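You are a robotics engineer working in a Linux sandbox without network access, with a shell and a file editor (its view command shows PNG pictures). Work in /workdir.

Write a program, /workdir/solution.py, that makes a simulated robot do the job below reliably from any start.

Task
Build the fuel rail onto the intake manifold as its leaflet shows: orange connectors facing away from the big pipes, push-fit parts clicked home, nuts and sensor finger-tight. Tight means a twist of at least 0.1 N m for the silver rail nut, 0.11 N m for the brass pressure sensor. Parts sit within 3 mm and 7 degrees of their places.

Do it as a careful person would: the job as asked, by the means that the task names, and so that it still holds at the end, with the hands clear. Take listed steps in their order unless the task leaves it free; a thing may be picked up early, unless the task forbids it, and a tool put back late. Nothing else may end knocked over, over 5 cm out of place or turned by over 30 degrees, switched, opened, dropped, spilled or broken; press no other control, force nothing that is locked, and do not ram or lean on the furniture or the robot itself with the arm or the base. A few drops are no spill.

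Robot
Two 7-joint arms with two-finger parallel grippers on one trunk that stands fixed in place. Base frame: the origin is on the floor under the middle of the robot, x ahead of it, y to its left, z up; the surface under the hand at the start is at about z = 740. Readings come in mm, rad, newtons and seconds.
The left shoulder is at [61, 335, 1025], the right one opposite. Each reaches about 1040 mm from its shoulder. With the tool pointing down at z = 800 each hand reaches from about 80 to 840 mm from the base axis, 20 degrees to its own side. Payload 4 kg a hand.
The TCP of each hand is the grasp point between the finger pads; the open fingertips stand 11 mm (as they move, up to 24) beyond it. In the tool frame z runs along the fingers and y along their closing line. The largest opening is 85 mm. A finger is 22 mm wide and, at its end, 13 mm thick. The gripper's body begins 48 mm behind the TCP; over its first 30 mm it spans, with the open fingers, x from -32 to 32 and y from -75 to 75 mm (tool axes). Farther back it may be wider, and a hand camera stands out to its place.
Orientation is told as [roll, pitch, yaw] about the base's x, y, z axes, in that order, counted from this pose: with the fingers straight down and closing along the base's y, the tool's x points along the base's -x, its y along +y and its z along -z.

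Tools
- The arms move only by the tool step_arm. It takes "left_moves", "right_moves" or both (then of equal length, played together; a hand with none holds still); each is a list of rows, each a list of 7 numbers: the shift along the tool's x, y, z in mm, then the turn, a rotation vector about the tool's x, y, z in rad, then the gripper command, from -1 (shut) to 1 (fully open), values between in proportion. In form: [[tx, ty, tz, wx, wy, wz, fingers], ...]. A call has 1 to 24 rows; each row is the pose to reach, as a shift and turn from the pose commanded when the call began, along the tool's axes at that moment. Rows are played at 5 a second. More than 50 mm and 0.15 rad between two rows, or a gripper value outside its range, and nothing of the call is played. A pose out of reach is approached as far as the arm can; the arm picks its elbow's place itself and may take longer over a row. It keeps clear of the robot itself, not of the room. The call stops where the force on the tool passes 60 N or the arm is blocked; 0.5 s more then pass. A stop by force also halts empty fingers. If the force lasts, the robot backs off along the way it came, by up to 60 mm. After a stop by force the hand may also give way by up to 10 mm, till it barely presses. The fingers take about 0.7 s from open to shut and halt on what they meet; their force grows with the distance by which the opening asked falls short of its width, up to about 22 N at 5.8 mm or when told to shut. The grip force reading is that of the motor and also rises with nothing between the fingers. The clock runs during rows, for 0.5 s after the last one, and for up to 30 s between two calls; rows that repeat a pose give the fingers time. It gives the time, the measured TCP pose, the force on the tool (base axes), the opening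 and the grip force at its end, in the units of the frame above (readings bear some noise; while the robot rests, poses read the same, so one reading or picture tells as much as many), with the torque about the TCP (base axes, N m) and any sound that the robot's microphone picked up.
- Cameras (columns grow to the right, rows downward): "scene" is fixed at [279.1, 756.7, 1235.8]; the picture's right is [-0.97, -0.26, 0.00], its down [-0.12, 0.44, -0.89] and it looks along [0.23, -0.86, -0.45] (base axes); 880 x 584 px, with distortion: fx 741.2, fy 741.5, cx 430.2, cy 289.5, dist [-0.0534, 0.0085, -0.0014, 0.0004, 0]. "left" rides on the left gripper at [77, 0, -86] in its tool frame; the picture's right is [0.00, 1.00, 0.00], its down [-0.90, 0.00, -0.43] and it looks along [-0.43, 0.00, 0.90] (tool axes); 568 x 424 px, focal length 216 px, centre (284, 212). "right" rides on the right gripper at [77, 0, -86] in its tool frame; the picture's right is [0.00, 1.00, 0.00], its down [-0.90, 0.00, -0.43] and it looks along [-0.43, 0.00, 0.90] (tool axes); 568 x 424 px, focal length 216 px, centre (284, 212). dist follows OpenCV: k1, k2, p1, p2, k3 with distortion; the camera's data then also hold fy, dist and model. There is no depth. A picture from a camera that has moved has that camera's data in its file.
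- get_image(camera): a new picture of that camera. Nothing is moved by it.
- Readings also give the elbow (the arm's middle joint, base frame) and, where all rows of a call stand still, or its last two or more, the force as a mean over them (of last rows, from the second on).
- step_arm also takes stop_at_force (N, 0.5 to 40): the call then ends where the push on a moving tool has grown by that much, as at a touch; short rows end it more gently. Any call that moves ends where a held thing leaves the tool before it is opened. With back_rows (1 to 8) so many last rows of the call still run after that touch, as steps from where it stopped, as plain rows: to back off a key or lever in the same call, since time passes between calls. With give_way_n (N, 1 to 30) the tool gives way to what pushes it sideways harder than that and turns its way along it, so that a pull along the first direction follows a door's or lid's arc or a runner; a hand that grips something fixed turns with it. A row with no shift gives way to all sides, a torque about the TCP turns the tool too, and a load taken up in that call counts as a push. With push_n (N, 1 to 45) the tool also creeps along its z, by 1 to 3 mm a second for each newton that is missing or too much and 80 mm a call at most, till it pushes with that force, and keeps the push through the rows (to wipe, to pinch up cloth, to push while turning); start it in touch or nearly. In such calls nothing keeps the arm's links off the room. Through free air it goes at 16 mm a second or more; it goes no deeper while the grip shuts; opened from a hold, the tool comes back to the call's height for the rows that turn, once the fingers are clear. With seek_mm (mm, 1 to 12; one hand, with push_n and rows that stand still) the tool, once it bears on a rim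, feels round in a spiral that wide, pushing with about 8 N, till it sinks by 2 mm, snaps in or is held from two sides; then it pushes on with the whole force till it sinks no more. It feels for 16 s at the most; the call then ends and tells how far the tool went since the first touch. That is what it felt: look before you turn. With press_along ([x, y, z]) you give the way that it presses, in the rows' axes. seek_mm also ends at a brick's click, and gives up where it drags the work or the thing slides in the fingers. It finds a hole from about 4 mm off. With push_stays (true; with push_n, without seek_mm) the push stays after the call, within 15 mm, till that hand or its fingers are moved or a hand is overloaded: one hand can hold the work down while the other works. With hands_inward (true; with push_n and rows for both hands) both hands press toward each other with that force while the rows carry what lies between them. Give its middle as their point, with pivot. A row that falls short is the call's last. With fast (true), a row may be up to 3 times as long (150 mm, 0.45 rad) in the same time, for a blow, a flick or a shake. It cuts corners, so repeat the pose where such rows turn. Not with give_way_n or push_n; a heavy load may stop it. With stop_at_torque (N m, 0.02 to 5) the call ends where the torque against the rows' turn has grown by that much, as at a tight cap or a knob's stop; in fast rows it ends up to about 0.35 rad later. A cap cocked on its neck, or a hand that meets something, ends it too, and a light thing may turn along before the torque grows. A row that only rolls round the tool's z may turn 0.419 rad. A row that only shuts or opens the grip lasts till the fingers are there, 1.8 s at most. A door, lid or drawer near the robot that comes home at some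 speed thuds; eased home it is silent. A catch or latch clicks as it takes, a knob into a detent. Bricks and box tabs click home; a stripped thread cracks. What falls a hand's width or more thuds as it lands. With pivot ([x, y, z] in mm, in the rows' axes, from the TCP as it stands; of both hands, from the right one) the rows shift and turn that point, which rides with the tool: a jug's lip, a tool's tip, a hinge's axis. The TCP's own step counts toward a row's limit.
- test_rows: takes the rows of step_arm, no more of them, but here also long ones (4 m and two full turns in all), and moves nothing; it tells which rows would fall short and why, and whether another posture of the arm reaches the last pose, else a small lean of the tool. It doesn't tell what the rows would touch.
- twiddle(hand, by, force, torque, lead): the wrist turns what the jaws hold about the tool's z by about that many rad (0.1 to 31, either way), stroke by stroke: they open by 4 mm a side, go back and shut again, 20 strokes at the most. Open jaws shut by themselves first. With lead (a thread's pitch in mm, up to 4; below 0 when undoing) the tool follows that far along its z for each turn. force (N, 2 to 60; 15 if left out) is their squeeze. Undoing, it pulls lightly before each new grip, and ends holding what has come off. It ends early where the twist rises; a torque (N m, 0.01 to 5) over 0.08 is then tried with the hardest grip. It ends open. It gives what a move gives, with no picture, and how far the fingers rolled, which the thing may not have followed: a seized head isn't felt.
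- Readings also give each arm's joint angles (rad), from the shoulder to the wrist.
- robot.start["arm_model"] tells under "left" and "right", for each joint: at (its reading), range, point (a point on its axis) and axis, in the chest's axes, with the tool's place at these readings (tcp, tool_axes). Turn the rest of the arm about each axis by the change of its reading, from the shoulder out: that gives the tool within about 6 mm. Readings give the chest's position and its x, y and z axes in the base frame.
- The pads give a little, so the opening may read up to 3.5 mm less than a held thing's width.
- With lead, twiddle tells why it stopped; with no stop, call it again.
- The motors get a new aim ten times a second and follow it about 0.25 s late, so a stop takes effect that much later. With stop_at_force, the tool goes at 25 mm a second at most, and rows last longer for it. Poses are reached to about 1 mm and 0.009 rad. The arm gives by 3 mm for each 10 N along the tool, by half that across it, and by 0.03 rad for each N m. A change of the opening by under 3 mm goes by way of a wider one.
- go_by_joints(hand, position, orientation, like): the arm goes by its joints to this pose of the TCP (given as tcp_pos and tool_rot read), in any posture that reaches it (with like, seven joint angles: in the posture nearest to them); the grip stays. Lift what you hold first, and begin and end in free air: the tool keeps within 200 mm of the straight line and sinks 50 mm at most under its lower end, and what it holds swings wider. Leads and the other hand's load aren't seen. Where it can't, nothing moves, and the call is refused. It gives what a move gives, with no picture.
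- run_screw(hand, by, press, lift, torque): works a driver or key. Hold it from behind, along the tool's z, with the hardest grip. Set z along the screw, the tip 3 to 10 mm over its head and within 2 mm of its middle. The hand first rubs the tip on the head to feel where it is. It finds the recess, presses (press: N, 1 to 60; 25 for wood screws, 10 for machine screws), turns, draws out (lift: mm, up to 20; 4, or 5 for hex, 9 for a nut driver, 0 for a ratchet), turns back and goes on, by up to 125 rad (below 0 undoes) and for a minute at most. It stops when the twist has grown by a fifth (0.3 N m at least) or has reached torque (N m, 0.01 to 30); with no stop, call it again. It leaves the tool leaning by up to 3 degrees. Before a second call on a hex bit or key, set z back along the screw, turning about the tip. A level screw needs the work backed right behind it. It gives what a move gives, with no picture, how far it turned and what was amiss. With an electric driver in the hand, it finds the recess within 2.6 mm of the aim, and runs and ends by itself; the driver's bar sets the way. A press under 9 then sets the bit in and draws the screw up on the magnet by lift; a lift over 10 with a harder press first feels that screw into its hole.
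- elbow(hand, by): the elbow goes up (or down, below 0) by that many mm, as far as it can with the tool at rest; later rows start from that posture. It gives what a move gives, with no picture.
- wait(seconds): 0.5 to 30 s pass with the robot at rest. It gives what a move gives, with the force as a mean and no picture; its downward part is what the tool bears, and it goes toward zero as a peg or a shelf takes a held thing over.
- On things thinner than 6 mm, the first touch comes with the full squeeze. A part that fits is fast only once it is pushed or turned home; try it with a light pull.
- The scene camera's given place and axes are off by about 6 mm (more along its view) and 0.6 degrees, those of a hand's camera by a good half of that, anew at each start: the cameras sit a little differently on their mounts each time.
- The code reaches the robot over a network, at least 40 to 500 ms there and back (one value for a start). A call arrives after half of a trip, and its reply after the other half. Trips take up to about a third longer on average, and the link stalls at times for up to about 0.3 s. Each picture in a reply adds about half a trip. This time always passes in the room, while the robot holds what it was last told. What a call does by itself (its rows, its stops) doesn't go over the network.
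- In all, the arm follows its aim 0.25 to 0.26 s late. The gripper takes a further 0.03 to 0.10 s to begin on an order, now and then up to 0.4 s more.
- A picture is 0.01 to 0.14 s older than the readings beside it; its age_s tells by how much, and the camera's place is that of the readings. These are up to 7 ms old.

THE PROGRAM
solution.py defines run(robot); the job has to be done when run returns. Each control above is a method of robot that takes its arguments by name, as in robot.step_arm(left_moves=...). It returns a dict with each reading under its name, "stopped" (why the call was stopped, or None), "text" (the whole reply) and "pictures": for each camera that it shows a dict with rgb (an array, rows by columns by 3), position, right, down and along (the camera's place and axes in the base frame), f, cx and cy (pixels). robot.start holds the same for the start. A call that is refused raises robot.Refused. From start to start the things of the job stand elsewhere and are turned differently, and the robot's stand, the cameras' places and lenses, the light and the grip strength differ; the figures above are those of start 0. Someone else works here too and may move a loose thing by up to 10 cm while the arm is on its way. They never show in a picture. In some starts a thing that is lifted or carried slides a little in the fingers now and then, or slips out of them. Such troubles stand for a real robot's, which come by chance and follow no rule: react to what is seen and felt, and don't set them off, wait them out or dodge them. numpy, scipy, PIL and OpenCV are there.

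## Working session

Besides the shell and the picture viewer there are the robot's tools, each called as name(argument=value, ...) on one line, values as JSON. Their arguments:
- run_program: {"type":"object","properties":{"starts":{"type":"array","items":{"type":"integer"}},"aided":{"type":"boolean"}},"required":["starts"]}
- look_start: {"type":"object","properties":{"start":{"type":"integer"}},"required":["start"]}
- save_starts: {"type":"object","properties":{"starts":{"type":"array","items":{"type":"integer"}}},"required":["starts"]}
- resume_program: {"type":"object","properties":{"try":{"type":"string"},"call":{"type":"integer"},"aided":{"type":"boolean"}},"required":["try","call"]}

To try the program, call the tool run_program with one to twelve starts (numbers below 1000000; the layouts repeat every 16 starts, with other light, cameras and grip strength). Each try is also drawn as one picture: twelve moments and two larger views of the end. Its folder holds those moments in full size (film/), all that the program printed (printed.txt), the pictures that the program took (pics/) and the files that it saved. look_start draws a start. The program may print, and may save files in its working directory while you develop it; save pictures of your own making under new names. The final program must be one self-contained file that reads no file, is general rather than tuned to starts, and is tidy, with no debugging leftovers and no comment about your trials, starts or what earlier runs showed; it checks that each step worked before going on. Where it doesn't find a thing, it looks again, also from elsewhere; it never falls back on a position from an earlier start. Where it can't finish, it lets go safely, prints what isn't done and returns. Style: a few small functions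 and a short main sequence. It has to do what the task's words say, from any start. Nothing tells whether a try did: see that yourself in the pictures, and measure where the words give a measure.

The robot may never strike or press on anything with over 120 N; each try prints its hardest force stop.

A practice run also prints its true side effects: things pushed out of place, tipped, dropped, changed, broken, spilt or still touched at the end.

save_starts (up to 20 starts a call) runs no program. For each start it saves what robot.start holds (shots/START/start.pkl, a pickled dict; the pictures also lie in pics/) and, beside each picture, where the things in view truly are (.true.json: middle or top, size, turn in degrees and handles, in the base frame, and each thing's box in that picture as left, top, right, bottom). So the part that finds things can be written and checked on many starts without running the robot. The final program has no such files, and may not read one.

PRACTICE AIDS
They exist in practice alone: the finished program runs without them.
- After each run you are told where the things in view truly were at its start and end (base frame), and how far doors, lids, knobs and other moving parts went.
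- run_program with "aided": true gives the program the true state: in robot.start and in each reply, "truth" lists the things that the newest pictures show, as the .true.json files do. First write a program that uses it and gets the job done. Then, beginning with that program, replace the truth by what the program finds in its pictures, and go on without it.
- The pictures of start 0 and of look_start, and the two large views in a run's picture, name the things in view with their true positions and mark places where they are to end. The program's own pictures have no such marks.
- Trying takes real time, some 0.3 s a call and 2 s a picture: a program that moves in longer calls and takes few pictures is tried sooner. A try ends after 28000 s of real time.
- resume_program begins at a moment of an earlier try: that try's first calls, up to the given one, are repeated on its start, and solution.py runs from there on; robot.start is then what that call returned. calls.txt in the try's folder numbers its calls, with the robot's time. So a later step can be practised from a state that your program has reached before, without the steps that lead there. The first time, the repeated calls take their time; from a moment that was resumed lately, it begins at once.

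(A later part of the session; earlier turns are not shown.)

```bash
cd /workdir && cat src/b_models.py src/c_vision.py src/d_parts.py
```

```text
# ---------------------------------------------------------------- the things

# The manifold's and the rail's x runs along them, their y towards the big pipes.
BOSSES, STUDS, NIPPLES, PORTS, STUD_Y = (-144, -48, 48, 144), (-96, 96), (-152, 152), (-40, 35), 34
MANIFOLD = [box("silver", (0, 26, 4), (368, 88, 8)),
            *(rod("silver", 14, 8, 28, x, bore=9.7) for x in BOSSES),
            *(rod("silver", 22, 8, 52, x, 42, bore=18) for x in BOSSES),
            *(rod("silver", 9.5, 8, 65, x, STUD_Y) for x in STUDS),
            *(rod("silver", 4, 65, 125, x, STUD_Y) for x in STUDS)]
RAIL = [*placed([rod("silver", 10, -167, 167)], frame(turn=(0, pi / 2, 0))),
        *(rod("silver", 10.7, -22, -6, x) for x in BOSSES),
        *(rod("silver", 10, 5, 20, x, bore=5.6) for x in PORTS),
        *(rod("silver", 3.9, 8, 30, x) for x in NIPPLES),
        *(box("silver", (x, 23, 8), (22, 46, 3.4)) for x in STUDS),
        *(rod("silver", 4.5, 9.5, 9.8, x, STUD_Y) for x in STUDS)]
# The bench's frame lies on its top, under the rack, with x towards the wall.
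RACK_HOLES, RACK_TOP = (-85.2, -25.3, 27.8, 77.8, 127.8, 177.8), 27
RACK = [rod("silver", 5.5, RACK_TOP - 0.1, RACK_TOP, 0, y) for y in RACK_HOLES]
# Rack, rail stand, ledge and leaflets; then the stations to the left and right, and their small kit.
FIXTURES = [block(-14, 14, -111, 201, RACK_TOP), block(178, 202, -167, 173, 4),
            *(rod("", 6, 4, 24, 190, y) for y in (-141, 147)), *(rod("", 4, 4, 40, 210, y) for y in (-93, 99)),
            *(block(202, 218, y - 10, y + 10, 4) for y in (-93, 99)),
            block(285, 400, -700, 700, 81), box("", (420, 0, 220), (100, 1400, 400), (0, 0.4, 0)),
            block(-80, -49, 368, 600, 45), rod("", 55, 0, 55, 100, 450),
            block(88, 211, -280, -252, 35), rod("", 7, 35, 85, 110, -266), rod("", 10, 35, 132, 187, -266),
            block(66, 237, -520, -318, 10), block(78, 230, -500, -337, 79), block(137, 163, -337, -316, 36),
            block(100, 235, -480, -370, 210)]
KIT = [rod("", 23, 0, 14, 89, 305), rod("", 13, 0, 17, 0, 308), rod("", 6, 0, 20, -66, 308),
       *(rod("", 14, 0, 44, 2, y) for y in (-267, -320, -374)), *(rod("", 7, 0, 12, -74, y) for y in (-266, -312, -359))]

# A small part's z runs from its foot to its top, as it sits when fitted.
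PARTS = {
    "spacer": [rod("brown", 9, 0, 40, bore=4.7)],
    "grommet": [rod("black", 8.75, 0, 15, bore=5.3)],
    "injector": [box("orange", (0, -13.1, 49.8), (12.3, 17.4, 9.6), (-0.44, 0, 0)), rod("silver", 4.75, 0, 22),
                 rod("silver", 8.5, 22, 38), rod("black", 8.5, 38, 60), rod("black", 5, 60, 76),
                 rod("green", 6, 69.5, 72.5), box("black", (0, -21, 53.5), (9.4, 0.4, 6), (-0.44, 0, 0))],
    "nut": [rod("silver", 7, 2, 11, bore=4), rod("silver", 8.5, 0, 2)],
    "damper": [rod("red", 15, 12.5, 29), rod("red", 17, 20.5, 23.5), rod("silver", 4.7, 0, 9.3),
               rod("red", 9, 10, 32)._replace(has_edges=False), rod("red", 3, 9.3, 33)._replace(has_edges=False)],
    "sensor": [rod("brass", 12, 9, 20), rod("brass", 4.7, 0, 9), rod("black", 9, 20, 32), rod("black", 7, 32, 41, bore=5)],
    "cap": [rod("yellow", 8, 16, 18), rod("yellow", 6.5, 0, 16, bore=4)]}
# The slants at which a part comes to rest, and the patches that give it away: colour, radius, height.
RESTS = {"spacer": (0, pi / 2), "grommet": (0, pi / 2), "injector": (0, pi / 2), "nut": (0, pi, 1.7),
         "damper": (0, pi, 1.4), "sensor": (0, pi, 1.75), "cap": (0, pi, 1.5)}
PATCHES = {"spacer": [("brown", 9, 30), ("brown", 9, 12)], "grommet": [("black", 9, 10)], "nut": [("silver", 7, 8)],
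           "injector": [("orange", 6, 11), ("orange", 6, 53)], "damper": [("red", 15, 20)],
           "sensor": [("brass", 11, 16), ("black", 8, 32)], "cap": [("yellow", 8, 12)]}
# Ranges of hue (degrees), saturation and value, once the picture is balanced on the blue mat.
COLOURS = {"brown": (5, 25, 0.35, 1, 25, 200), "red": (-12, 7, 0.38, 1, 60, 255), "orange": (14, 30, 0.45, 1, 95, 255),
           "brass": (35, 50, 0.32, 1, 40, 255), "yellow": (50, 66, 0.36, 1, 70, 255), "green": (125, 165, 0.4, 1, 40, 255),
           "black": (-180, 180, 0, 1, 0, 92), "silver": (-180, 180, 0, 0.17, 85, 255)}


MODELS = {"manifold": MANIFOLD, "rail": RAIL, **PARTS}


def grip(height, width, depth=5, x=0, turn=(0, 0, 0), spins=()):
    """A round stretch for the pads: its frame, its width, and how far the tips reach past it."""
    return frame((x, 0, height), turn), width, depth, spins


def endwise(length):
    return grip(length / 2, length, turn=(pi / 2, 0, 0), spins=(0, pi))


# The best grips come first. Beyond the first FIRM ones, the part would swing if it were turned up.
FIRM = 3
GRIPS = {"spacer": [grip(28, 18), grip(18, 18), endwise(40)], "grommet": [grip(13.5, 18), grip(9, 18), endwise(15)],
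         "cap": [grip(16, 16), endwise(18)], "nut": [grip(8.5, 15), endwise(11)], "damper": [grip(21, 34), endwise(33)],
         "sensor": [grip(16, 25), grip(28, 18), endwise(41)],
         "injector": [grip(50, 17, spins=(-pi / 2, pi / 2)), grip(30, 17), endwise(76), grip(73, 12), grip(9, 10)],
         "rail": [grip(0, 20, 10, -2, (0, pi / 2, 0)), *(grip(16, 20, x=x) for x in PORTS)]}

# The leaflet's steps in order. For each kind: its seats on the manifold, how far above its seat it
# first meets its mate, below what height it has surely gone in, and what holds it there.
Step = namedtuple("Step", "seats entry inside fastening")
STEPS = {"spacer": Step([(x, STUD_Y, 65) for x in STUDS], 61, 4, "weight"),
         "grommet": Step([(x, 0, 21) for x in BOSSES], 7, 2.5, "weight"),
         "injector": Step([(x, 0, 14) for x in BOSSES], 22, 10, "click"),
         "rail": Step([(0, 0, 99)], 21, 11, "click"),
         "nut": Step([(x, STUD_Y, 109) for x in STUDS], 17, 13.5, "thread"),
         "damper": Step([(PORTS[0], 0, 110)], 9, 5.5, "click"),
         "sensor": Step([(PORTS[1], 0, 110)], 9, 6.8, "thread"),
         "cap": Step([(x, 0, 113) for x in NIPPLES], 16, 9, "click")}
KEYED, PITCH, TIGHT = ("injector", "rail"), 1.25, 0.18


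@cache
def body(kind):
    """Points all over a thing, in its own frame."""
    return skin(MODELS[kind], 3 if kind in PARTS else 6)[:, :3]


def middle(kind, pose):
    return apply(pose, (0, 0, (body(kind)[:, 2].min() + body(kind)[:, 2].max()) / 2))


CAMERA = (77, 0, -86)


@cache
def hand_model(width):
    """The hand in its tool frame: pads, fingers, knuckles, outer links, body, wrist and camera."""
    tip, side = fingertip(width), width / 2
    pair = [((0, side + 3.5, tip - 19), (22, 7, 38)), ((0, side + 6.5, tip - 24), (21, 13, 38)),
            ((0, side + 14, tip - 52), (38, 32, 30)), ((0, 52, -70), (34, 48, 72))]
    return [*(box("black", np.multiply(at, (1, s, 1)), size) for at, size in pair for s in (-1, 1)),
            box("black", (0, 0, -70), (60, 80, 50)), rod("black", 47, -340, -95),
            box("black", (72, 0, -150), (80, 48, 130))]


def fingertip(width):
    """How far the fingertips stand beyond the TCP at this opening."""
    return 24 - 0.93 * (57 - np.sqrt(57 ** 2 - (width / 2 - 5) ** 2))


# ---------------------------------------------------------------- pictures and edges

class View:
    """A hand camera's picture with the place it was taken from."""

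    def __init__(self, picture, mount, hand):
        self.told = frame(picture["position"])
        self.told[:3, :3] = np.transpose([picture[key] for key in ("right", "down", "along")])
        self.focal, self.centre = picture["f"], np.array([picture["cx"], picture["cy"]]) - 0.5
        self.rgb, self.hand = picture["rgb"], hand
        self.toned = 16 * np.sqrt(self.rgb.astype(np.float32))
        self.colours = colour_shares(self.rgb)
        self.remount(mount)
        self.clear = np.zeros(self.rgb.shape[:2], np.uint8)
        self.clear[2:-50, 2:-2] = 1
        for piece in hand[:8]:
            pixels = self.project(corners(piece._replace(half=piece.half + 0.6)))
            cv2.fillConvexPoly(self.clear, cv2.convexHull(pixels.round().astype(np.int32)), 0)

    def remount(self, mount):
        self.pose = self.told @ mount
        self.eye = self.pose[:3, 3]

    def project(self, points):
        local = (points - self.eye.astype(points.dtype)) @ self.pose[:3, :3].astype(points.dtype)
        return local[..., :2] / np.maximum(local[..., 2:], 5) * self.focal + self.centre.astype(points.dtype)


def colour_shares(rgb):
    """For each named colour, a picture of how well each pixel matches it, from 0 to 255."""
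    pixels = rgb.astype(np.float32)
    mat = pixels[(pixels[..., 2] > 1.35 * pixels[..., 0]) & (pixels[..., 2] > 1.12 * pixels[..., 1]) & (pixels[..., 2] > 90)]
    if len(mat) > 2000:
        pixels *= np.float32([96, 122, 154] / np.median(mat, 0))
    hue, saturation, value = cv2.split(cv2.cvtColor(pixels, cv2.COLOR_RGB2HSV))
    value, shares = np.minimum(value, 255), {}
    for name, (h0, h1, s0, s1, v0, v1) in COLOURS.items():
        off = [(abs((hue - (h0 + h1) / 2 + 180) % 360 - 180) - (h1 - h0) / 2) / 6,
               (s0 - saturation) / 0.08, (saturation - s1) / 0.08, (v0 - value) / 25, (value - v1) / 25]
        shares[name] = (255 * np.clip(1 - np.max(off, 0), 0, 1)).astype(np.uint8)
    return shares


def sample(image, pixels):
    """The image's values at a two-dimensional array of pixels; 0 outside it."""
    return cv2.remap(image, pixels.astype(np.float32), None, cv2.INTER_LINEAR)


def match(view, edges, reach):
    """For each model edge point, the picture's edge within reach: pixel, normal and strength."""
    pixel = view.project(edges[:, :3])
    along = view.project(edges[:, :3] + 0.1 * edges[:, 3:]) - pixel
    normal = along[:, ::-1] * [1, -1] / (norm(along, axis=1)[:, None] + 1e-9)
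    steps = np.arange(-reach - 1, reach + 1.01, 0.5)
    profile = sample(view.toned, pixel[:, None] + steps[:, None] * normal[:, None])
    slope, steps = norm(profile[:, 2:] - profile[:, :-2], axis=2), steps[2:-2]
    left, middle, right = slope[:, :-2], slope[:, 1:-1], slope[:, 2:]
    peak = middle * (middle >= left) * (middle >= right)
    best = np.arange(len(pixel)), (np.sqrt(peak) * np.exp(-0.7 * (steps / reach) ** 2)).argmax(1)
    offset = steps[best[1]] + 0.25 * np.clip(((right - left) / (2 * middle - left - right + 1e-6))[best], -1, 1)
    return pixel + offset[:, None] * normal, normal, np.clip((peak[best] - 4) / 20, 0, 1)


def sightings(model, pose, views, reach, others=()):
    """Per view: the model's visible edge points, in its own frame, and their matches."""
    pieces, found = placed(model, pose), []
    for view in views:
        edges = np.vstack([outline(piece, view.eye) for piece in pieces if piece.has_edges])
        edges = edges[sample(view.clear, view.project(edges[None, :, :3]))[0] > 0]
        edges = edges[~hidden(edges[:, :3], view.eye, [*pieces, *others])]
        if len(edges) > 5:
            found.append((view, apply(inv(pose), edges[:, :3]), *match(view, edges, reach)))
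    return found


def misses(found, pose):
    """By how many pixels the model at this pose misses each matched edge."""
    return np.concatenate([((view.project(apply(pose, points)) - pixel) * normal).sum(1)
                           for view, points, pixel, normal, _ in found])


def refine(model, pose, views, doubt, about=None, others=(), reaches=(4, 3, 2, 1.5)):
    """Fits a pose to the pictures' edges; returns it with the share of edges that agree.

    `doubt` is how far it may be off, in shifts along and turns round the axes of the pose `about`."""
    def moved(x):
        return about @ frame(*np.reshape(x * doubt, (2, 3))) @ inv(about) @ pose

    x, about = np.zeros(6), pose if about is None else about
    for reach in reaches:
        found = sightings(model, moved(x), views, reach, others)
        if not found:
            return pose, 0
        strength, miss = np.concatenate([f[-1] for f in found]), misses(found, moved(x))
        slopes = np.transpose([misses(found, moved(x + e)) - miss for e in 1e-3 * np.eye(6)]) / 1e-3
        step = np.zeros(6)
        for _ in range(8):
            weighted = slopes.T * strength / (1 + ((miss + slopes @ step) / (0.3 * reach)) ** 2)
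            step = -np.linalg.solve(weighted @ slopes + np.eye(6), weighted @ miss + x)
        x = x + step
    return moved(x), strength @ (abs(miss + slopes @ step) < 0.8) / (len(miss) + 8)


# ---------------------------------------------------------------- things known by their holes

def floor_plan(bench, height):
    """A grid of points over the work top, 1 mm apart, at this height."""
    x, y = np.mgrid[-170:300, -400:400]
    return np.float32(np.dstack([x, y, np.full(x.shape, height)]) + bench[:3, 3])


def hole_map(views, plan, radius):
    """How much each point of the plan looks like a dark hole in a bright face."""
    total = count = 0
    for view in views:
        pixels = view.project(plan)
        light, seen = np.log(sample(view.toned.mean(2), pixels) + 10), sample(view.clear, pixels)
        for angle in np.arange(12) * pi / 6:
            outer, inner = (cv2.warpAffine(light, np.c_[np.eye(2), r * np.array([np.cos(angle), np.sin(angle)])],
                                           light.shape[::-1]) for r in (radius + 2, radius - 2))
            total = total + np.clip((outer - inner) / 0.15, -1, 1) * seen / 12
        count = count + seen
    return cv2.GaussianBlur(total / np.maximum(count, 1).astype(np.float32), (0, 0), 1)


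def peaks(heat, plan, least):
    """The points of the plan where the heat peaks, hottest first."""
    tops = (heat == cv2.dilate(heat, np.ones((9, 9)))) & (heat > least)
    return plan[tops][np.argsort(-heat[tops])].astype(float)


def find_by_holes(groups, views, bench, height, slack=3, yaws=np.arange(-pi, pi, 0.008)):
    """The level pose that best explains groups of holes, each (height, radius, places); and its score."""
    plan = floor_plan(bench, height)
    heats = [hole_map(views, floor_plan(bench, height + top), radius) for top, radius, _ in groups]
    turns = Rotation.from_euler("z", yaws[:, None]).as_matrix()[:, :2, :2]
    origins = np.vstack([peaks(heat, plan, 0.3)[:40, None, :2] - turns @ place
                         for heat, (_, _, places) in zip(heats, groups) for place in places])
    if not len(origins):
        return bench, 0
    score = np.mean([sample(cv2.dilate(heat, np.ones((slack, slack))) + 0.1 * heat,
                            (origins + turns @ place - plan[0, 0, :2])[..., ::-1])
                     for heat, (_, _, places) in zip(heats, groups) for place in places], 0)
    best = np.unravel_index(score.argmax(), score.shape)
    return frame((*origins[best], plan[0, 0, 2]), (0, 0, yaws[best[1]])), score[best]


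def calibrate(views, bench):
    """From views of the rack: the camera's true seat on its mount, and the bench's pose."""
    def settle(x):
        for view in views:
            view.remount(frame(x[:3], x[3:6]))
        return bench @ frame(x[6:9], (0, 0, x[9]))

    holes, plan, found = np.array([(0, y, RACK_TOP) for y in RACK_HOLES]), floor_plan(bench, RACK_TOP), []
    for view in views:
        for hole, spot in product(holes, peaks(hole_map([view], plan, 5.5), plan, 0.55)):
            if norm(apply(bench, hole) - spot) < 20:
                found.append((view, np.array([hole, hole]), view.project(spot), np.eye(2), np.ones(2)))
    if len(found) < 12:
        raise Trouble("too little of the rack was seen to calibrate the camera")
    x, doubt = np.zeros(10), np.array([4, 4, 4, 0.007, 0.007, 0.007, 20, 20, 5, 0.1])
    for reach in (2.5, 2, 1.5, 0):
        strength = np.concatenate([f[-1] for f in found])
        x = least_squares(lambda x: np.r_[strength * misses(found, settle(x)), x / doubt], x,
                          loss="soft_l1", f_scale=0.5, x_scale=doubt).x
        found = reach and sightings(RACK, settle(x), views, reach)
    return frame(x[:3], x[3:6]), settle(x)


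# ---------------------------------------------------------------- finding the small parts

DICE = np.random.default_rng(0)
DIRECTIONS = Rotation.random(200, DICE).apply([0, 0, 1])
CONNECTOR = np.array([point for point in skin(PARTS["injector"], 1.5) if point[6] == 0])


class Likeness:
    """Tells how well the colours in pictures fit a kind of part at given poses."""

    def __init__(self, kind):
        model, self.groups = PARTS[kind], []
        points, grown = DICE.permutation(skin(model, 1.2)), [piece._replace(half=piece.half + 1.4) for piece in model]
        colours = np.array([model[int(number)].colour for number in points[:, 6]])
        shares = {name: np.mean(colours == name) ** 0.4 for name in sorted(set(colours))}
        for name, share in shares.items():
            share /= sum(shares.values())
            on, normal = np.hsplit(points[colours == name][:int(200 * share), :6], 2)
            around = on + 2.2 * normal
            shown = np.array([(normal @ way).clip(0) * ~hidden(on + 0.1 * normal, 1e4 * way, model) for way in DIRECTIONS])
            beside = np.array([~hidden(around - 200 * way, 1e4 * way, grown) for way in DIRECTIONS])
            shown, beside = (seen / (seen.sum(1, keepdims=True) + 1) for seen in (shown, beside))
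            self.groups.append((name, np.float32(np.vstack([on, around]).T), np.float32(np.c_[shown, -0.6 * beside] * share / 255),
                                share * (1 - shown.sum(1)) / 2))

    def __call__(self, poses, views):
        total = 0
        for view in views:
            seen = np.float32(inv(view.pose) @ poses)
            way = (np.einsum("nij,ni->nj", seen[:, :3, :3], seen[:, :3, 3]) @ DIRECTIONS.T).argmin(1)
            for name, points, weights, unseen in self.groups:
                x, y, z = (seen[:, :3, :3] @ points + seen[:, :3, 3:]).transpose(1, 0, 2)
                pixels = np.stack([x / z * view.focal + float(view.centre[0]), y / z * view.focal + float(view.centre[1])], -1)
                total += (sample(view.colours[name], pixels) * weights[way]).sum(1) + unseen[way]
        return total / len(views)


likeness = cache(Likeness)


def resting(kind, places, level):
    """Poses that touch the level, from rows of: x and y of the first piece, yaw, slant and roll."""
    poses = frames("ZYZ", places[:, 2:])
    poses[:, :2, 3] = places[:, :2] - poses[:, :2, :3] @ MODELS[kind][0].pose[:3, 3]
    poses[:, 2, 3] = level - (poses[:, 2, :3] @ body(kind).T).min(1) + 5 * (kind == "injector") * poses[:, 2, 2] ** 8
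    return poses


def search(kind, spot, views, level):
    """Poses near the spot whose colours fit: the best at each slant of rest, and the best that lean on
    something. Each comes with whether it leans."""
    long, rests = kind == "injector", RESTS[kind]
    starts = np.array([(group, *spot[:2], yaw, slant, roll) for group, slant in enumerate([*rests, 0.6, 1.35, 1.8, 2.4])
                       for yaw in np.arange(0, 2 * pi, 0.4 if long else 0.8) for roll in (0, pi)[:1 + long]])
    group, x = starts[:, 0], starts[:, 1:]
    for size, kept in ((1, 8), (0.8, 5), (0.7, 3), (0.6, 2), (0.5, 2), (0.4, 2), (0.3, 1), (0.25, 1), (0.2, 1), (0.1, 1)):
        steps = DICE.normal(0, size * np.array([5, 5, 0.3, 0.3, 0.5 * long]), (24, *x.shape))
        steps *= DICE.random(steps.shape) < 0.7
        steps[0], steps[:, group < len(rests), 3:] = 0, 0
        fits = likeness(kind)(resting(kind, (x + steps).reshape(-1, 5), level), views).reshape(24, -1)
        x, fits = (x + steps)[fits.argmax(0), np.arange(len(x))], fits.max(0)
        order = np.argsort(-fits)
        keep = [k for g in set(group) for k in order[group[order] == g][:kept] if fits[k] > fits.max() - 0.15 - 0.4 * size]
        x, fits, group = x[keep], fits[keep], group[keep]
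        if fits.max() < 0.4 - 0.25 * size:
            return []
    return list(zip(resting(kind, x, level), group >= len(rests)))


def best_roll(pose, views):
    """An injector's pose, turned round its axis till the connector best covers what is orange."""
    poses, score = pose @ frames("z", np.arange(0, 2 * pi, 0.02)[:, None]), 0
    points, normals = (CONNECTOR[:, k:k + 3] @ poses[:, :3, :3].transpose(0, 2, 1) for k in (0, 3))
    points += pose[:3, 3]
    for view in views:
        pixels, rays = view.project(points), view.eye - points
        areas = (normals * rays).sum(2).clip(0) / norm(rays, axis=2) ** 3 * sample(view.clear, pixels)
        areas[areas > 0] *= ~hidden(points[areas > 0], view.eye, placed(PARTS["injector"][3:6], pose))
        score += (areas * (sample(np.maximum(view.colours["orange"], view.colours["brown"]), pixels) - 127.0)).sum(1)
    return poses[np.argmax(score)]


def polish(kind, pose, views, others, doubt):
    """Refines a part's pose; returns it with how well both its edges and its colours fit."""
    def rolled(pose):
        return best_roll(pose, views) if kind == "injector" and tilt(pose) < 0.5 else pose

    about = frame(middle(kind, pose))
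    pose, agreement = refine(PARTS[kind], rolled(pose), views, np.array(doubt), about, others, (2.5, 1.5, 1.5))
    pose = rolled(pose)
    if kind in ("spacer", "grommet") and pose[2, 2] < 0:
        pose = pose @ frame((0, 0, body(kind)[:, 2].max()), (pi, 0, 0))
    return pose, agreement * likeness(kind)(pose[None], views)[0].clip(0) ** 0.5


def fittest(found):
    """Of pairs of a pose and its fit, the best."""
    return max(found, key=lambda pair: pair[1])


def locate(kind, spot, views, others, level):
    """The best pose for a part of this kind at the spot, and its fit."""
    around = spot + 12 * np.array([(0, 0, 0), (1, 0, 0), (-1, 0, 0), (0, 1, 0), (0, -1, 0)])
    views = [view for view in views if sample(view.clear, view.project(around)[None]).all()]
    views = sorted(views, key=lambda view: norm(view.eye - spot) + 200 * hidden(spot[None], view.eye, others)[0])[:4]
    others = near([spot + share * (view.eye - spot) for view in views for share in (0, 0.2, 0.4)] + [spot], others, 50)
    found = [(frame(spot), 0)]
    plain = [(resting(kind, np.array([(*spot[:2], 0, 0, 0)]), level)[0], False)] * (kind != "injector")
    for pose, leans in plain + search(kind, spot, views, level) if views else []:
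        turn = 0.15 if leans or kind == "injector" else 0.003
        pose, fit = polish(kind, pose, views, others, (2, 2, 1 if turn > 0.1 else 0.4, turn, turn, 0.15))
        points = apply(pose, body(kind)[body(kind)[:, 2] > 25 * (kind == "injector")])
        sunk, covered = -clearance(points, others), hidden(points, spot + (0, 0, 1000), others).mean()
        fit -= 0.06 * leans + 0.04 * (tilt(pose) > 2.5) + 0.05 * max(sunk - 2, 0) + 0.3 * covered
        found.append((pose, fit))
    return fittest(found)


def patches(kind, views, bench):
    """Spots where a telling colour of the part shows in about its size, the clearest first."""
    for colour, radius, height in PATCHES[kind]:
        plan, total, count = floor_plan(bench, height), 0, 1e-20
        for view in views:
            pixels = view.project(plan)
            weight = sample(view.clear, pixels) * (((plan - np.float32(view.eye))[..., :2] ** 2).sum(2) + 4e4) ** -2
            total, count = total + sample(view.colours[colour], pixels) * weight / 255, count + weight
        heat, wide = (cv2.GaussianBlur(total / count, (0, 0), k * radius) for k in (0.7, 1.6))
        if kind == "nut":
            heat += 0.6 * hole_map(views, floor_plan(bench, 11), 4)
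        yield from peaks(heat - 0.8 * wide, plan, 0.1 if colour in ("black", "silver") else 0.04)
```

```bash
cd /workdir && cat src/f_plan.py src/g_bench.py
```

```text
# ---------------------------------------------------------------- planning grasps

Thing = namedtuple("Thing", "kind pose")
Move = namedtuple("Move", "arm hold width goal tightness")
TURNS = np.arange(24) * pi / 12
SPUN = frames("z", TURNS[:, None])
SPARE, TOUCHING, BACK = 8, 20, frame((0, 0, -35))


def awkwardness(tools):
    """The cost of a hand's slant; infinite if it leans too far or closes too steeply."""
    lean, cant = pi - tilt(tools), abs(tools[..., 2, 1])
    return np.where((lean < 1.1) & (cant < 0.55), 0.5 * lean + 0.4 * lean ** 2 + 2 * cant, np.inf)


def cheapest(costs, surcharge):
    """The index with about the least cost plus surcharge, or None, and that sum. Works out few surcharges."""
    best, least = None, TOUCHING
    for index in np.argsort(costs):
        if costs[index] + 0.1 >= least:
            break
        if (total := costs[index] + surcharge(index)) < least:
            best, least = index, total
    return best, least


def even_terms(thing):
    """Evenly spaced grasps, as rows of: which grip, spin round it, lean, and shift along and into the pads."""
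    rows = []
    for rank, (spot, _, _, spins) in enumerate(GRIPS[thing.kind]):
        x, y = (thing.pose @ spot)[2, :2]
        rows += product([rank], spins or np.arctan2(y, x) + TURNS, TURNS, (0, -6, 6), [0])
    return np.array(rows)[grasps(thing, np.array(rows))[2] < np.inf]


def grasps(thing, terms):
    """For rows of terms: the tool's poses in the thing's frame, the widths and the costs."""
    rank, spin, lean, along, into = terms.T
    spots, widths, depths = (np.array([grip[k] for grip in GRIPS[thing.kind]])[rank.astype(int)] for k in range(3))
    holds = spots @ frames("ZYX", np.c_[spin, lean, pi + 0 * spin])
    holds[:, :3, 3] += along[:, None] * holds[:, :3, 0] + (into + depths - fingertip(widths))[:, None] * holds[:, :3, 2]
    return holds, widths, awkwardness(thing.pose @ holds) + 0.3 * rank + 0.06 * np.hypot(along, into)


class Planner:
    """Finds grasps that keep the hand clear of the solids, both where a thing is and where it goes."""

    def __init__(self, arms, solids, level):
        self.arms, self.relief, self.known = arms, Relief(solids, level, (0, 1, 2, 3, 5)), {}

    def tightness(self, pose, width):
        """The cost of the lack of room round the open hand; over TOUCHING by how much of it would touch."""
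        key = (*np.round(pose[:3] * [50, 50, 50, 3]).flat, width)
            for stride in (15, 1):
                lack = self.relief.lack(apply(pose, hand_skin(min(width + SPARE, 85))[::stride]))
                if lack[0].max() > 0:
                    break
            touch = (stride * lack[0].clip(0, 4).sum()) ** 0.5 / 4
            self.known[key] = TOUCHING + touch if touch else (1.5, 0.8, 0.4, 0.2, 0)[(lack[1:].max(1) < 0).sum()]

    def pick_cost(self, thing, hold, width):
        cost = self.tightness(thing.pose @ hold, width)
        fouls = cost < TOUCHING and clearance(apply(inv(hold), body(thing.kind)), hand_model(width)[:6]) < -0.7
        return cost + TOUCHING * fouls

    def difficulty(self, thing, terms):
        """The cost of the best of these grasps."""
        holds, widths, costs = grasps(thing, terms)
        return cheapest(costs, lambda k: self.pick_cost(thing, holds[k], widths[k]))[1]

    def options(self, thing):
        """Yields the terms of the even grasps if one of them is easy, then with others bred from the best."""
        brood = [even_terms(thing)]
        if self.difficulty(thing, brood[0]) < 0.75:
            yield brood[0]
        has_spins = np.array([bool(grip[3]) for grip in GRIPS[thing.kind]])
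        for size in (1, 1, 0.7, 0.7, 0.5, 0.3):
            costs = [cost + (cost < np.inf and self.pick_cost(thing, hold, width))
                     for hold, width, cost in zip(*grasps(thing, brood[-1]))]
            ranked, ranks = brood[-1][np.argsort(costs)], range(len(has_spins))
            terms = np.vstack([ranked[ranked[:, 0] == rank][:40 // len(ranks)] for rank in ranks]).repeat(10, 0)
            steps = size * DICE.normal(0, (0, 0.1, 0.1, 2, 2), terms.shape)
            steps[has_spins[terms[:, 0].astype(int)], 1] = 0
            brood.append((terms + steps).clip((0, -99, -99, -8.5, -3), (9, 99, 99, 8.5, 8)))
        yield np.vstack(brood)

    def move(self, thing, terms, goals):
        """The easiest move of the thing to one of the goals by one of these grasps, or None."""
        @cache
        def at_start(pick):
            return self.pick_cost(thing, holds[pick], widths[pick])

        def at_both_ends(index):
            _, pick, goal = np.unravel_index(index, totals.shape)
            if at_start(pick) >= TOUCHING:
                return TOUCHING
            return at_start(pick) + max(self.tightness(ends[pick, goal] @ way, widths[pick]) for way in (frame(), BACK))

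        terms = terms[(terms[:, 0] < FIRM) | (abs(tilt(goals[0]) - tilt(thing.pose)) < 0.6)]
        if not len(terms):
            return None
        holds, widths, costs = grasps(thing, terms)
        ends = np.array(goals) @ holds[:, None]
        totals = np.array([(costs + arm.strain(thing.pose @ holds) + 0.1 * arm.is_parked())[:, None]
                           + awkwardness(ends) + 0.5 * arm.strain(raised(ends, 30)) for arm in self.arms])
        best, _ = cheapest(totals.ravel(), at_both_ends)
        if best is not None:
            side, pick, goal = np.unravel_index(best, totals.shape)
            return Move(self.arms[side], holds[pick], widths[pick], goals[goal], at_start(pick))


# ---------------------------------------------------------------- what lies where

RACK_VIEWS = [((-30, 45, 170), 0), ((0, 130, 150), -pi / 2), ((0, -40, 150), pi / 2), ((50, 45, 170), 0, (-0.4, 0)),
              ((-45, 45, 140), 0, (0.55, 0))]
SURVEY = {"left": [(-105, 60), (30, 60), (170, 80), (150, 250), (20, 250), (-105, 240)],
          "right": [(-105, -90), (30, -90), (170, -80), (130, -240), (20, -240), (-105, -240)]}


def pieces_of(things):
    return [piece for kind, pose in things for piece in placed(MODELS[kind], pose)]


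def is_sure(kind, fit):
    """Whether a likeness is good enough; black and silver are common, so such things need more."""
    return fit > (0.4 if kind in ("grommet", "nut", "rail") else 0.3)


class Bench:
    """Keeps track of the things by looking at them with the two hands."""

    def __init__(self, robot):
        self.arms = [Arm(robot, "left"), Arm(robot, "right")]
        self.pose, self.manifold, self.loose, self.fitted, self.snags = frame((420, 50, 740)), None, [], [], []
        self.reliefs = {}

    @property
    def level(self):
        return self.pose[2, 3]

    def assembly(self):
        return MANIFOLD + pieces_of(self.fitted)

    def missing(self, kind):
        """The seats for this kind that are still empty."""
        return [frame(place) for place in STEPS[kind].seats
                if all(thing.kind != kind or norm(thing.pose[:3, 3] - place) > 5 for thing in self.fitted)]

    def is_by_seat(self, thing):
        """Whether a loose thing is stuck on its way to a seat."""
        offsets = [(inv(self.manifold @ seat) @ thing.pose)[:3, 3] for seat in self.missing(thing.kind)]
        return any(norm(offset[:2]) < 8 and offset[2] > -4 for offset in offsets)

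    def but(self, *things):
        """The loose things other than these."""
        return [other for other in self.loose if all(other is not thing for thing in things)]

    def solids(self, *without):
        """The things and the fixtures. Till the manifold is found, a block stands for it."""
        if self.manifold is None:
            return placed([*FIXTURES, block(0, 285, -260, 260, 105)], self.pose)
        return placed(FIXTURES, self.pose) + placed(self.assembly(), self.manifold) + pieces_of(self.but(*without))

    def obstacles(self, *without):
        """The solids, the neighbours' kit where no part lies in its place, and what the fingers have met."""
        points = np.vstack([apply(pose, body(kind)) for kind, pose in self.loose] + [np.zeros(3)])
        kit = [piece for piece in placed(KIT, self.pose) if clearance(points, [piece]) > -3]
        return self.solids(*without) + kit + self.snags

    def relief(self):
        """What the hands keep over on their way: all that is known, and room for unseen small parts."""
        solids = self.obstacles()
        key = np.array([piece.pose for piece in solids]).tobytes()
        if key not in self.reliefs:
            self.reliefs = {key: Relief(solids, self.level + 40, [13])}
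        return self.reliefs[key]

    def travel(self, arm, goal, *load):
        """Parks the other arm, then takes this one to the goal."""
        for other in self.arms:
            if other is not arm and not other.is_parked():
                other.travel(other.home, self.relief())
        arm.travel(goal, self.relief(), *load)

    def set_fingers(self, arm, opening):
        """Changes the empty hand's opening, high enough to touch nothing."""
        if opening != arm.opening and apart(free := arm.vantage(arm.aim, self.relief()), arm.aim) > 5:
            arm.go(free, step=25)
        arm.grip(opening)

    def look_from(self, arm, poses):
        """Pictures from the poses, each raised till the hand has room, or from as near as the arm gets."""
        views = []
        for pose in poses:
            with suppress(OutOfReach):
                self.travel(arm, arm.vantage(pose, self.relief()))
            views.append(arm.look())
        return views

    def calibrate(self):
        """Finds the rack, and measures on it the bench's pose and how each camera sits."""
        views, holes = [], [(RACK_TOP, 5.5, [(0, y) for y in RACK_HOLES])]
        for spot in ((370, 100), (440, 220), (440, -20), (300, 100)):
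            views += self.look_from(self.arms[0], [tool((*spot, 1000), 0)])
            found, score = find_by_holes(holes, views, self.pose, 0, 5, np.arange(-0.5, 0.5, 0.008))
            if score > 0.6:
                break
        else:
            raise Trouble("the rack was not found")
        self.pose = found
        for arm in self.arms:
            views = self.look_from(arm, [self.pose @ tool(*terms) for terms in RACK_VIEWS])
            arm.mount, self.pose = calibrate(views, self.pose)
            log("CALIBRATED", arm.mount[:3, 3], pstr(self.pose))  #DEV

    def survey(self, offset=0):
        """Looks over the whole bench and finds anew all that is not fitted yet."""
        views = []
        for arm in sorted(self.arms, key=Arm.is_parked):
            self.set_fingers(arm, 85)
            spots = np.add(SURVEY[arm.side], offset)
            views += self.look_from(arm, [self.pose @ tool((*spot, 165), 0) for spot in spots])
        self.find_manifold(views)
        self.loose = list(filter(self.is_by_seat, self.loose))
        if self.wanted("rail"):
            self.find_rail(views)
        for kind in ("injector", "damper", "sensor", "spacer", "cap", "grommet", "nut"):
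            if self.wanted(kind):
                self.find_parts(kind, views)
        log("SURVEY", pstr(self.manifold), *(f"\n   {k} {pstr(p)}" for k, p in self.loose))  #DEV

    def wanted(self, kind):
        """How many of this kind are neither fitted nor found."""
        return len(self.missing(kind)) - sum(thing.kind == kind for thing in self.loose)

    def fit_manifold(self, pose, views, others=()):
        return refine(self.assembly(), pose, views, np.array([2, 2, 0.2, 0.001, 0.001, 0.02]), others=others)

    def follow_manifold(self, views, others):
        """Takes up the little that the manifold has slid; `others` may hide it in part."""
        pose, agreement = self.fit_manifold(self.manifold, views, others)
        log("  manifold", (inv(self.manifold) @ pose)[:3, 3], 1000 * rotvec(inv(self.manifold) @ pose)[2], agreement)  #DEV
        if agreement < 0.35:
            raise Trouble("the manifold is not where it was")
        self.manifold = pose

    def find_manifold(self, views):
        pose, _ = find_by_holes([(52, 18, [(x, 42) for x in BOSSES])], views, self.pose, 0)
        poses = [pose, pose @ frame((0, 84, 0), (0, 0, pi))] + [self.manifold] * (self.manifold is not None)
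        pose, agreement = fittest(self.fit_manifold(pose, views) for pose in poses)
        log("manifold agreement", agreement)  #DEV
        if agreement < 0.45:
            raise Trouble("the manifold was not found")
        self.manifold = pose

    def fit_rail(self, pose, views):
        doubt = np.array([2, 2, 1, 0.03, 0.005, 0.02])
        return refine(RAIL, pose, views, doubt, others=placed(self.assembly(), self.manifold))

    def find_rail(self, views):
        holes = [(20, 5.6, [(x, 0) for x in PORTS]), (9.7, 4.5, [(x, STUD_Y) for x in STUDS])]
        pose, fit = fittest(self.fit_rail(find_by_holes(holes, views, self.pose, z)[0], views) for z in (22, 34))
        log("rail agreement", fit)  #DEV
        if is_sure("rail", fit):
            self.loose.append(Thing("rail", pose))

    def locate(self, kind, spot, views, others):
        """The best pose and fit for a part at the spot, on the bench or on a ledge of what is under it."""
        tops = [top for top in (8, RACK_TOP) if clearance([*spot[:2], self.level + top - 1], others) < 0]
        pose, fit = fittest(locate(kind, spot, views, others, self.level + top) for top in [0] + tops[-1:])
        return pose, fit - 0.15 * (clearance(middle(kind, pose), placed(KIT, self.pose)) < 0)

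    def find_parts(self, kind, views):
        """Adds the best likenesses of this kind to the loose things, as many as are still wanted."""
        found, solids = [], self.solids()
        for spot in patches(kind, views, self.pose):
            taken = [piece for pose, fit in found if fit > 0.4 for piece in placed(PARTS[kind][:1], pose)]
            is_free = clearance(spot, solids) > (-6 if kind == "injector" else 1) and clearance(spot, taken) > 5
            if is_free and spot[0] > self.pose[0, 3] - 165:
                found.append(self.locate(kind, spot, views, solids))
            if sum(is_sure(kind, fit - 0.12) for _, fit in found) >= self.wanted(kind) or len(found) > 25:
                break
        for pose, fit in sorted(found, key=lambda found: -found[1]):
            gaps = [norm(middle(kind, pose) - middle(*other)) for other in self.loose if other.kind == kind]
            if is_sure(kind, fit) and self.wanted(kind) and min(gaps, default=99) > 10:
                self.loose.append(Thing(kind, pose))
                log("  found", kind, fit)  #DEV

    def close_views(self, arm, spot, yaw):
        """Three pictures of the spot from near by, with the camera on a side that sees it."""
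        def trio(index):
            above = tool((*spot[:2], max(spot[2] + 55, self.level + 80)), yaws[index])
            return [arm.vantage(above @ frame(shift), relief) for shift in ((0, -60, 0), (0, 60, 0), (30, 0, 0))]

        def drawback(index):
            return sum(2 * hidden(spot[None], apply(pose, CAMERA), solids)[0] + (pose[2, 3] - spot[2]) / 150 - 0.35
                       for pose in trio(index))

        yaws, relief = yaw + TURNS[::3], self.relief()
        solids = [piece for piece in near(spot, self.solids(), 150) if clearance(spot, [piece]) > 4]
        twists = abs(wrap(yaws - arm.bearing(tool(spot, 0))))
        return self.look_from(arm, trio(cheapest(0.3 * abs(wrap(yaws - yaw)) + 9 * (twists > 2.6), drawback)[0]))

    def recognise(self, thing, views):
        """The thing's pose and fit in these views; it is sought afresh unless it is where it was."""
        kind, others = thing.kind, self.solids(thing)
        if kind == "rail":
            return self.fit_rail(thing.pose, views)
        spot = apply(thing.pose, PARTS[kind][0].pose[:3, 3])
        turn = 0.003 if kind != "injector" and abs(thing.pose[2, 2]) > 0.999 else 0.1
        pose, fit = polish(kind, thing.pose, views, near(spot, others, 100), (2, 2, 1, turn, turn, 0.2))
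        if fit > 0.6 or self.is_by_seat(thing):
            return pose, fit
        return fittest([(pose, fit - 0.01), self.locate(kind, spot, views, others)])

    def examine(self, thing, arm, yaw):
        """Looks closely at a loose thing and its neighbours; returns the thing as it truly lies."""
        spot = middle(*thing)
        views = self.close_views(arm, spot, yaw)
        pose, fit = self.recognise(thing, views)
        log("EXAMINE", thing.kind, pstr(thing.pose), "->", pstr(pose), fit)  #DEV
        self.loose = self.but(thing)
        if not is_sure(thing.kind, fit):
            raise Trouble(f"no {thing.kind} lies where one was seen")
        self.loose.append(Thing(thing.kind, pose))
        for index, other in enumerate(self.loose[:-1]):
            if other.kind != "rail" and clearance(spot, pieces_of([other])) < 30:
                pose, fit = self.recognise(other, views)
                self.loose[index] = Thing(other.kind, pose) if fit > 0.4 else other
                log("  neighbour", other.kind, pstr(other.pose), "->", pstr(pose), fit)  #DEV
        return self.loose[-1]

    def inspect(self, arm, kind, seat):
        """Looks for a thing on its seat, from more sides unless it is plainly there. Adds it to the loose
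        things as it is found, and tells whether it sits as it should."""
        def sight(views, heights):
            self.follow_manifold(views, pieces_of([thing]))
            poses, others = (raised(self.manifold @ seat, height) for height in heights), self.solids(thing)
            pose, fit = fittest(self.fit_rail(pose, views) if kind == "rail" else
                                polish(kind, pose, views, others, (0.4, 0.4, 2, 0.03, 0.03, 0.2)) for pose in poses)
            off = inv(self.manifold @ seat) @ pose
            log("CHECK", kind, len(views), pstr(off), fit, arm.heard)  #DEV
            slant = norm(rotvec(off)) if kind in KEYED else tilt(off)
            return pose, fit > 0.25 and norm(off[:3, 3]) < 2.5 and slant < 0.09

        thing = Thing(kind, self.manifold @ seat)
        self.loose.append(thing)
        pose, sits = sight([arm.look()], [0])
        if not sits:
            views = self.close_views(arm, middle(*thing), heading(arm.pose))
            pose, sits = sight(views, range(0, STEPS[kind].entry + 3, 3))
        self.loose[-1] = Thing(kind, pose)
        return sits
```

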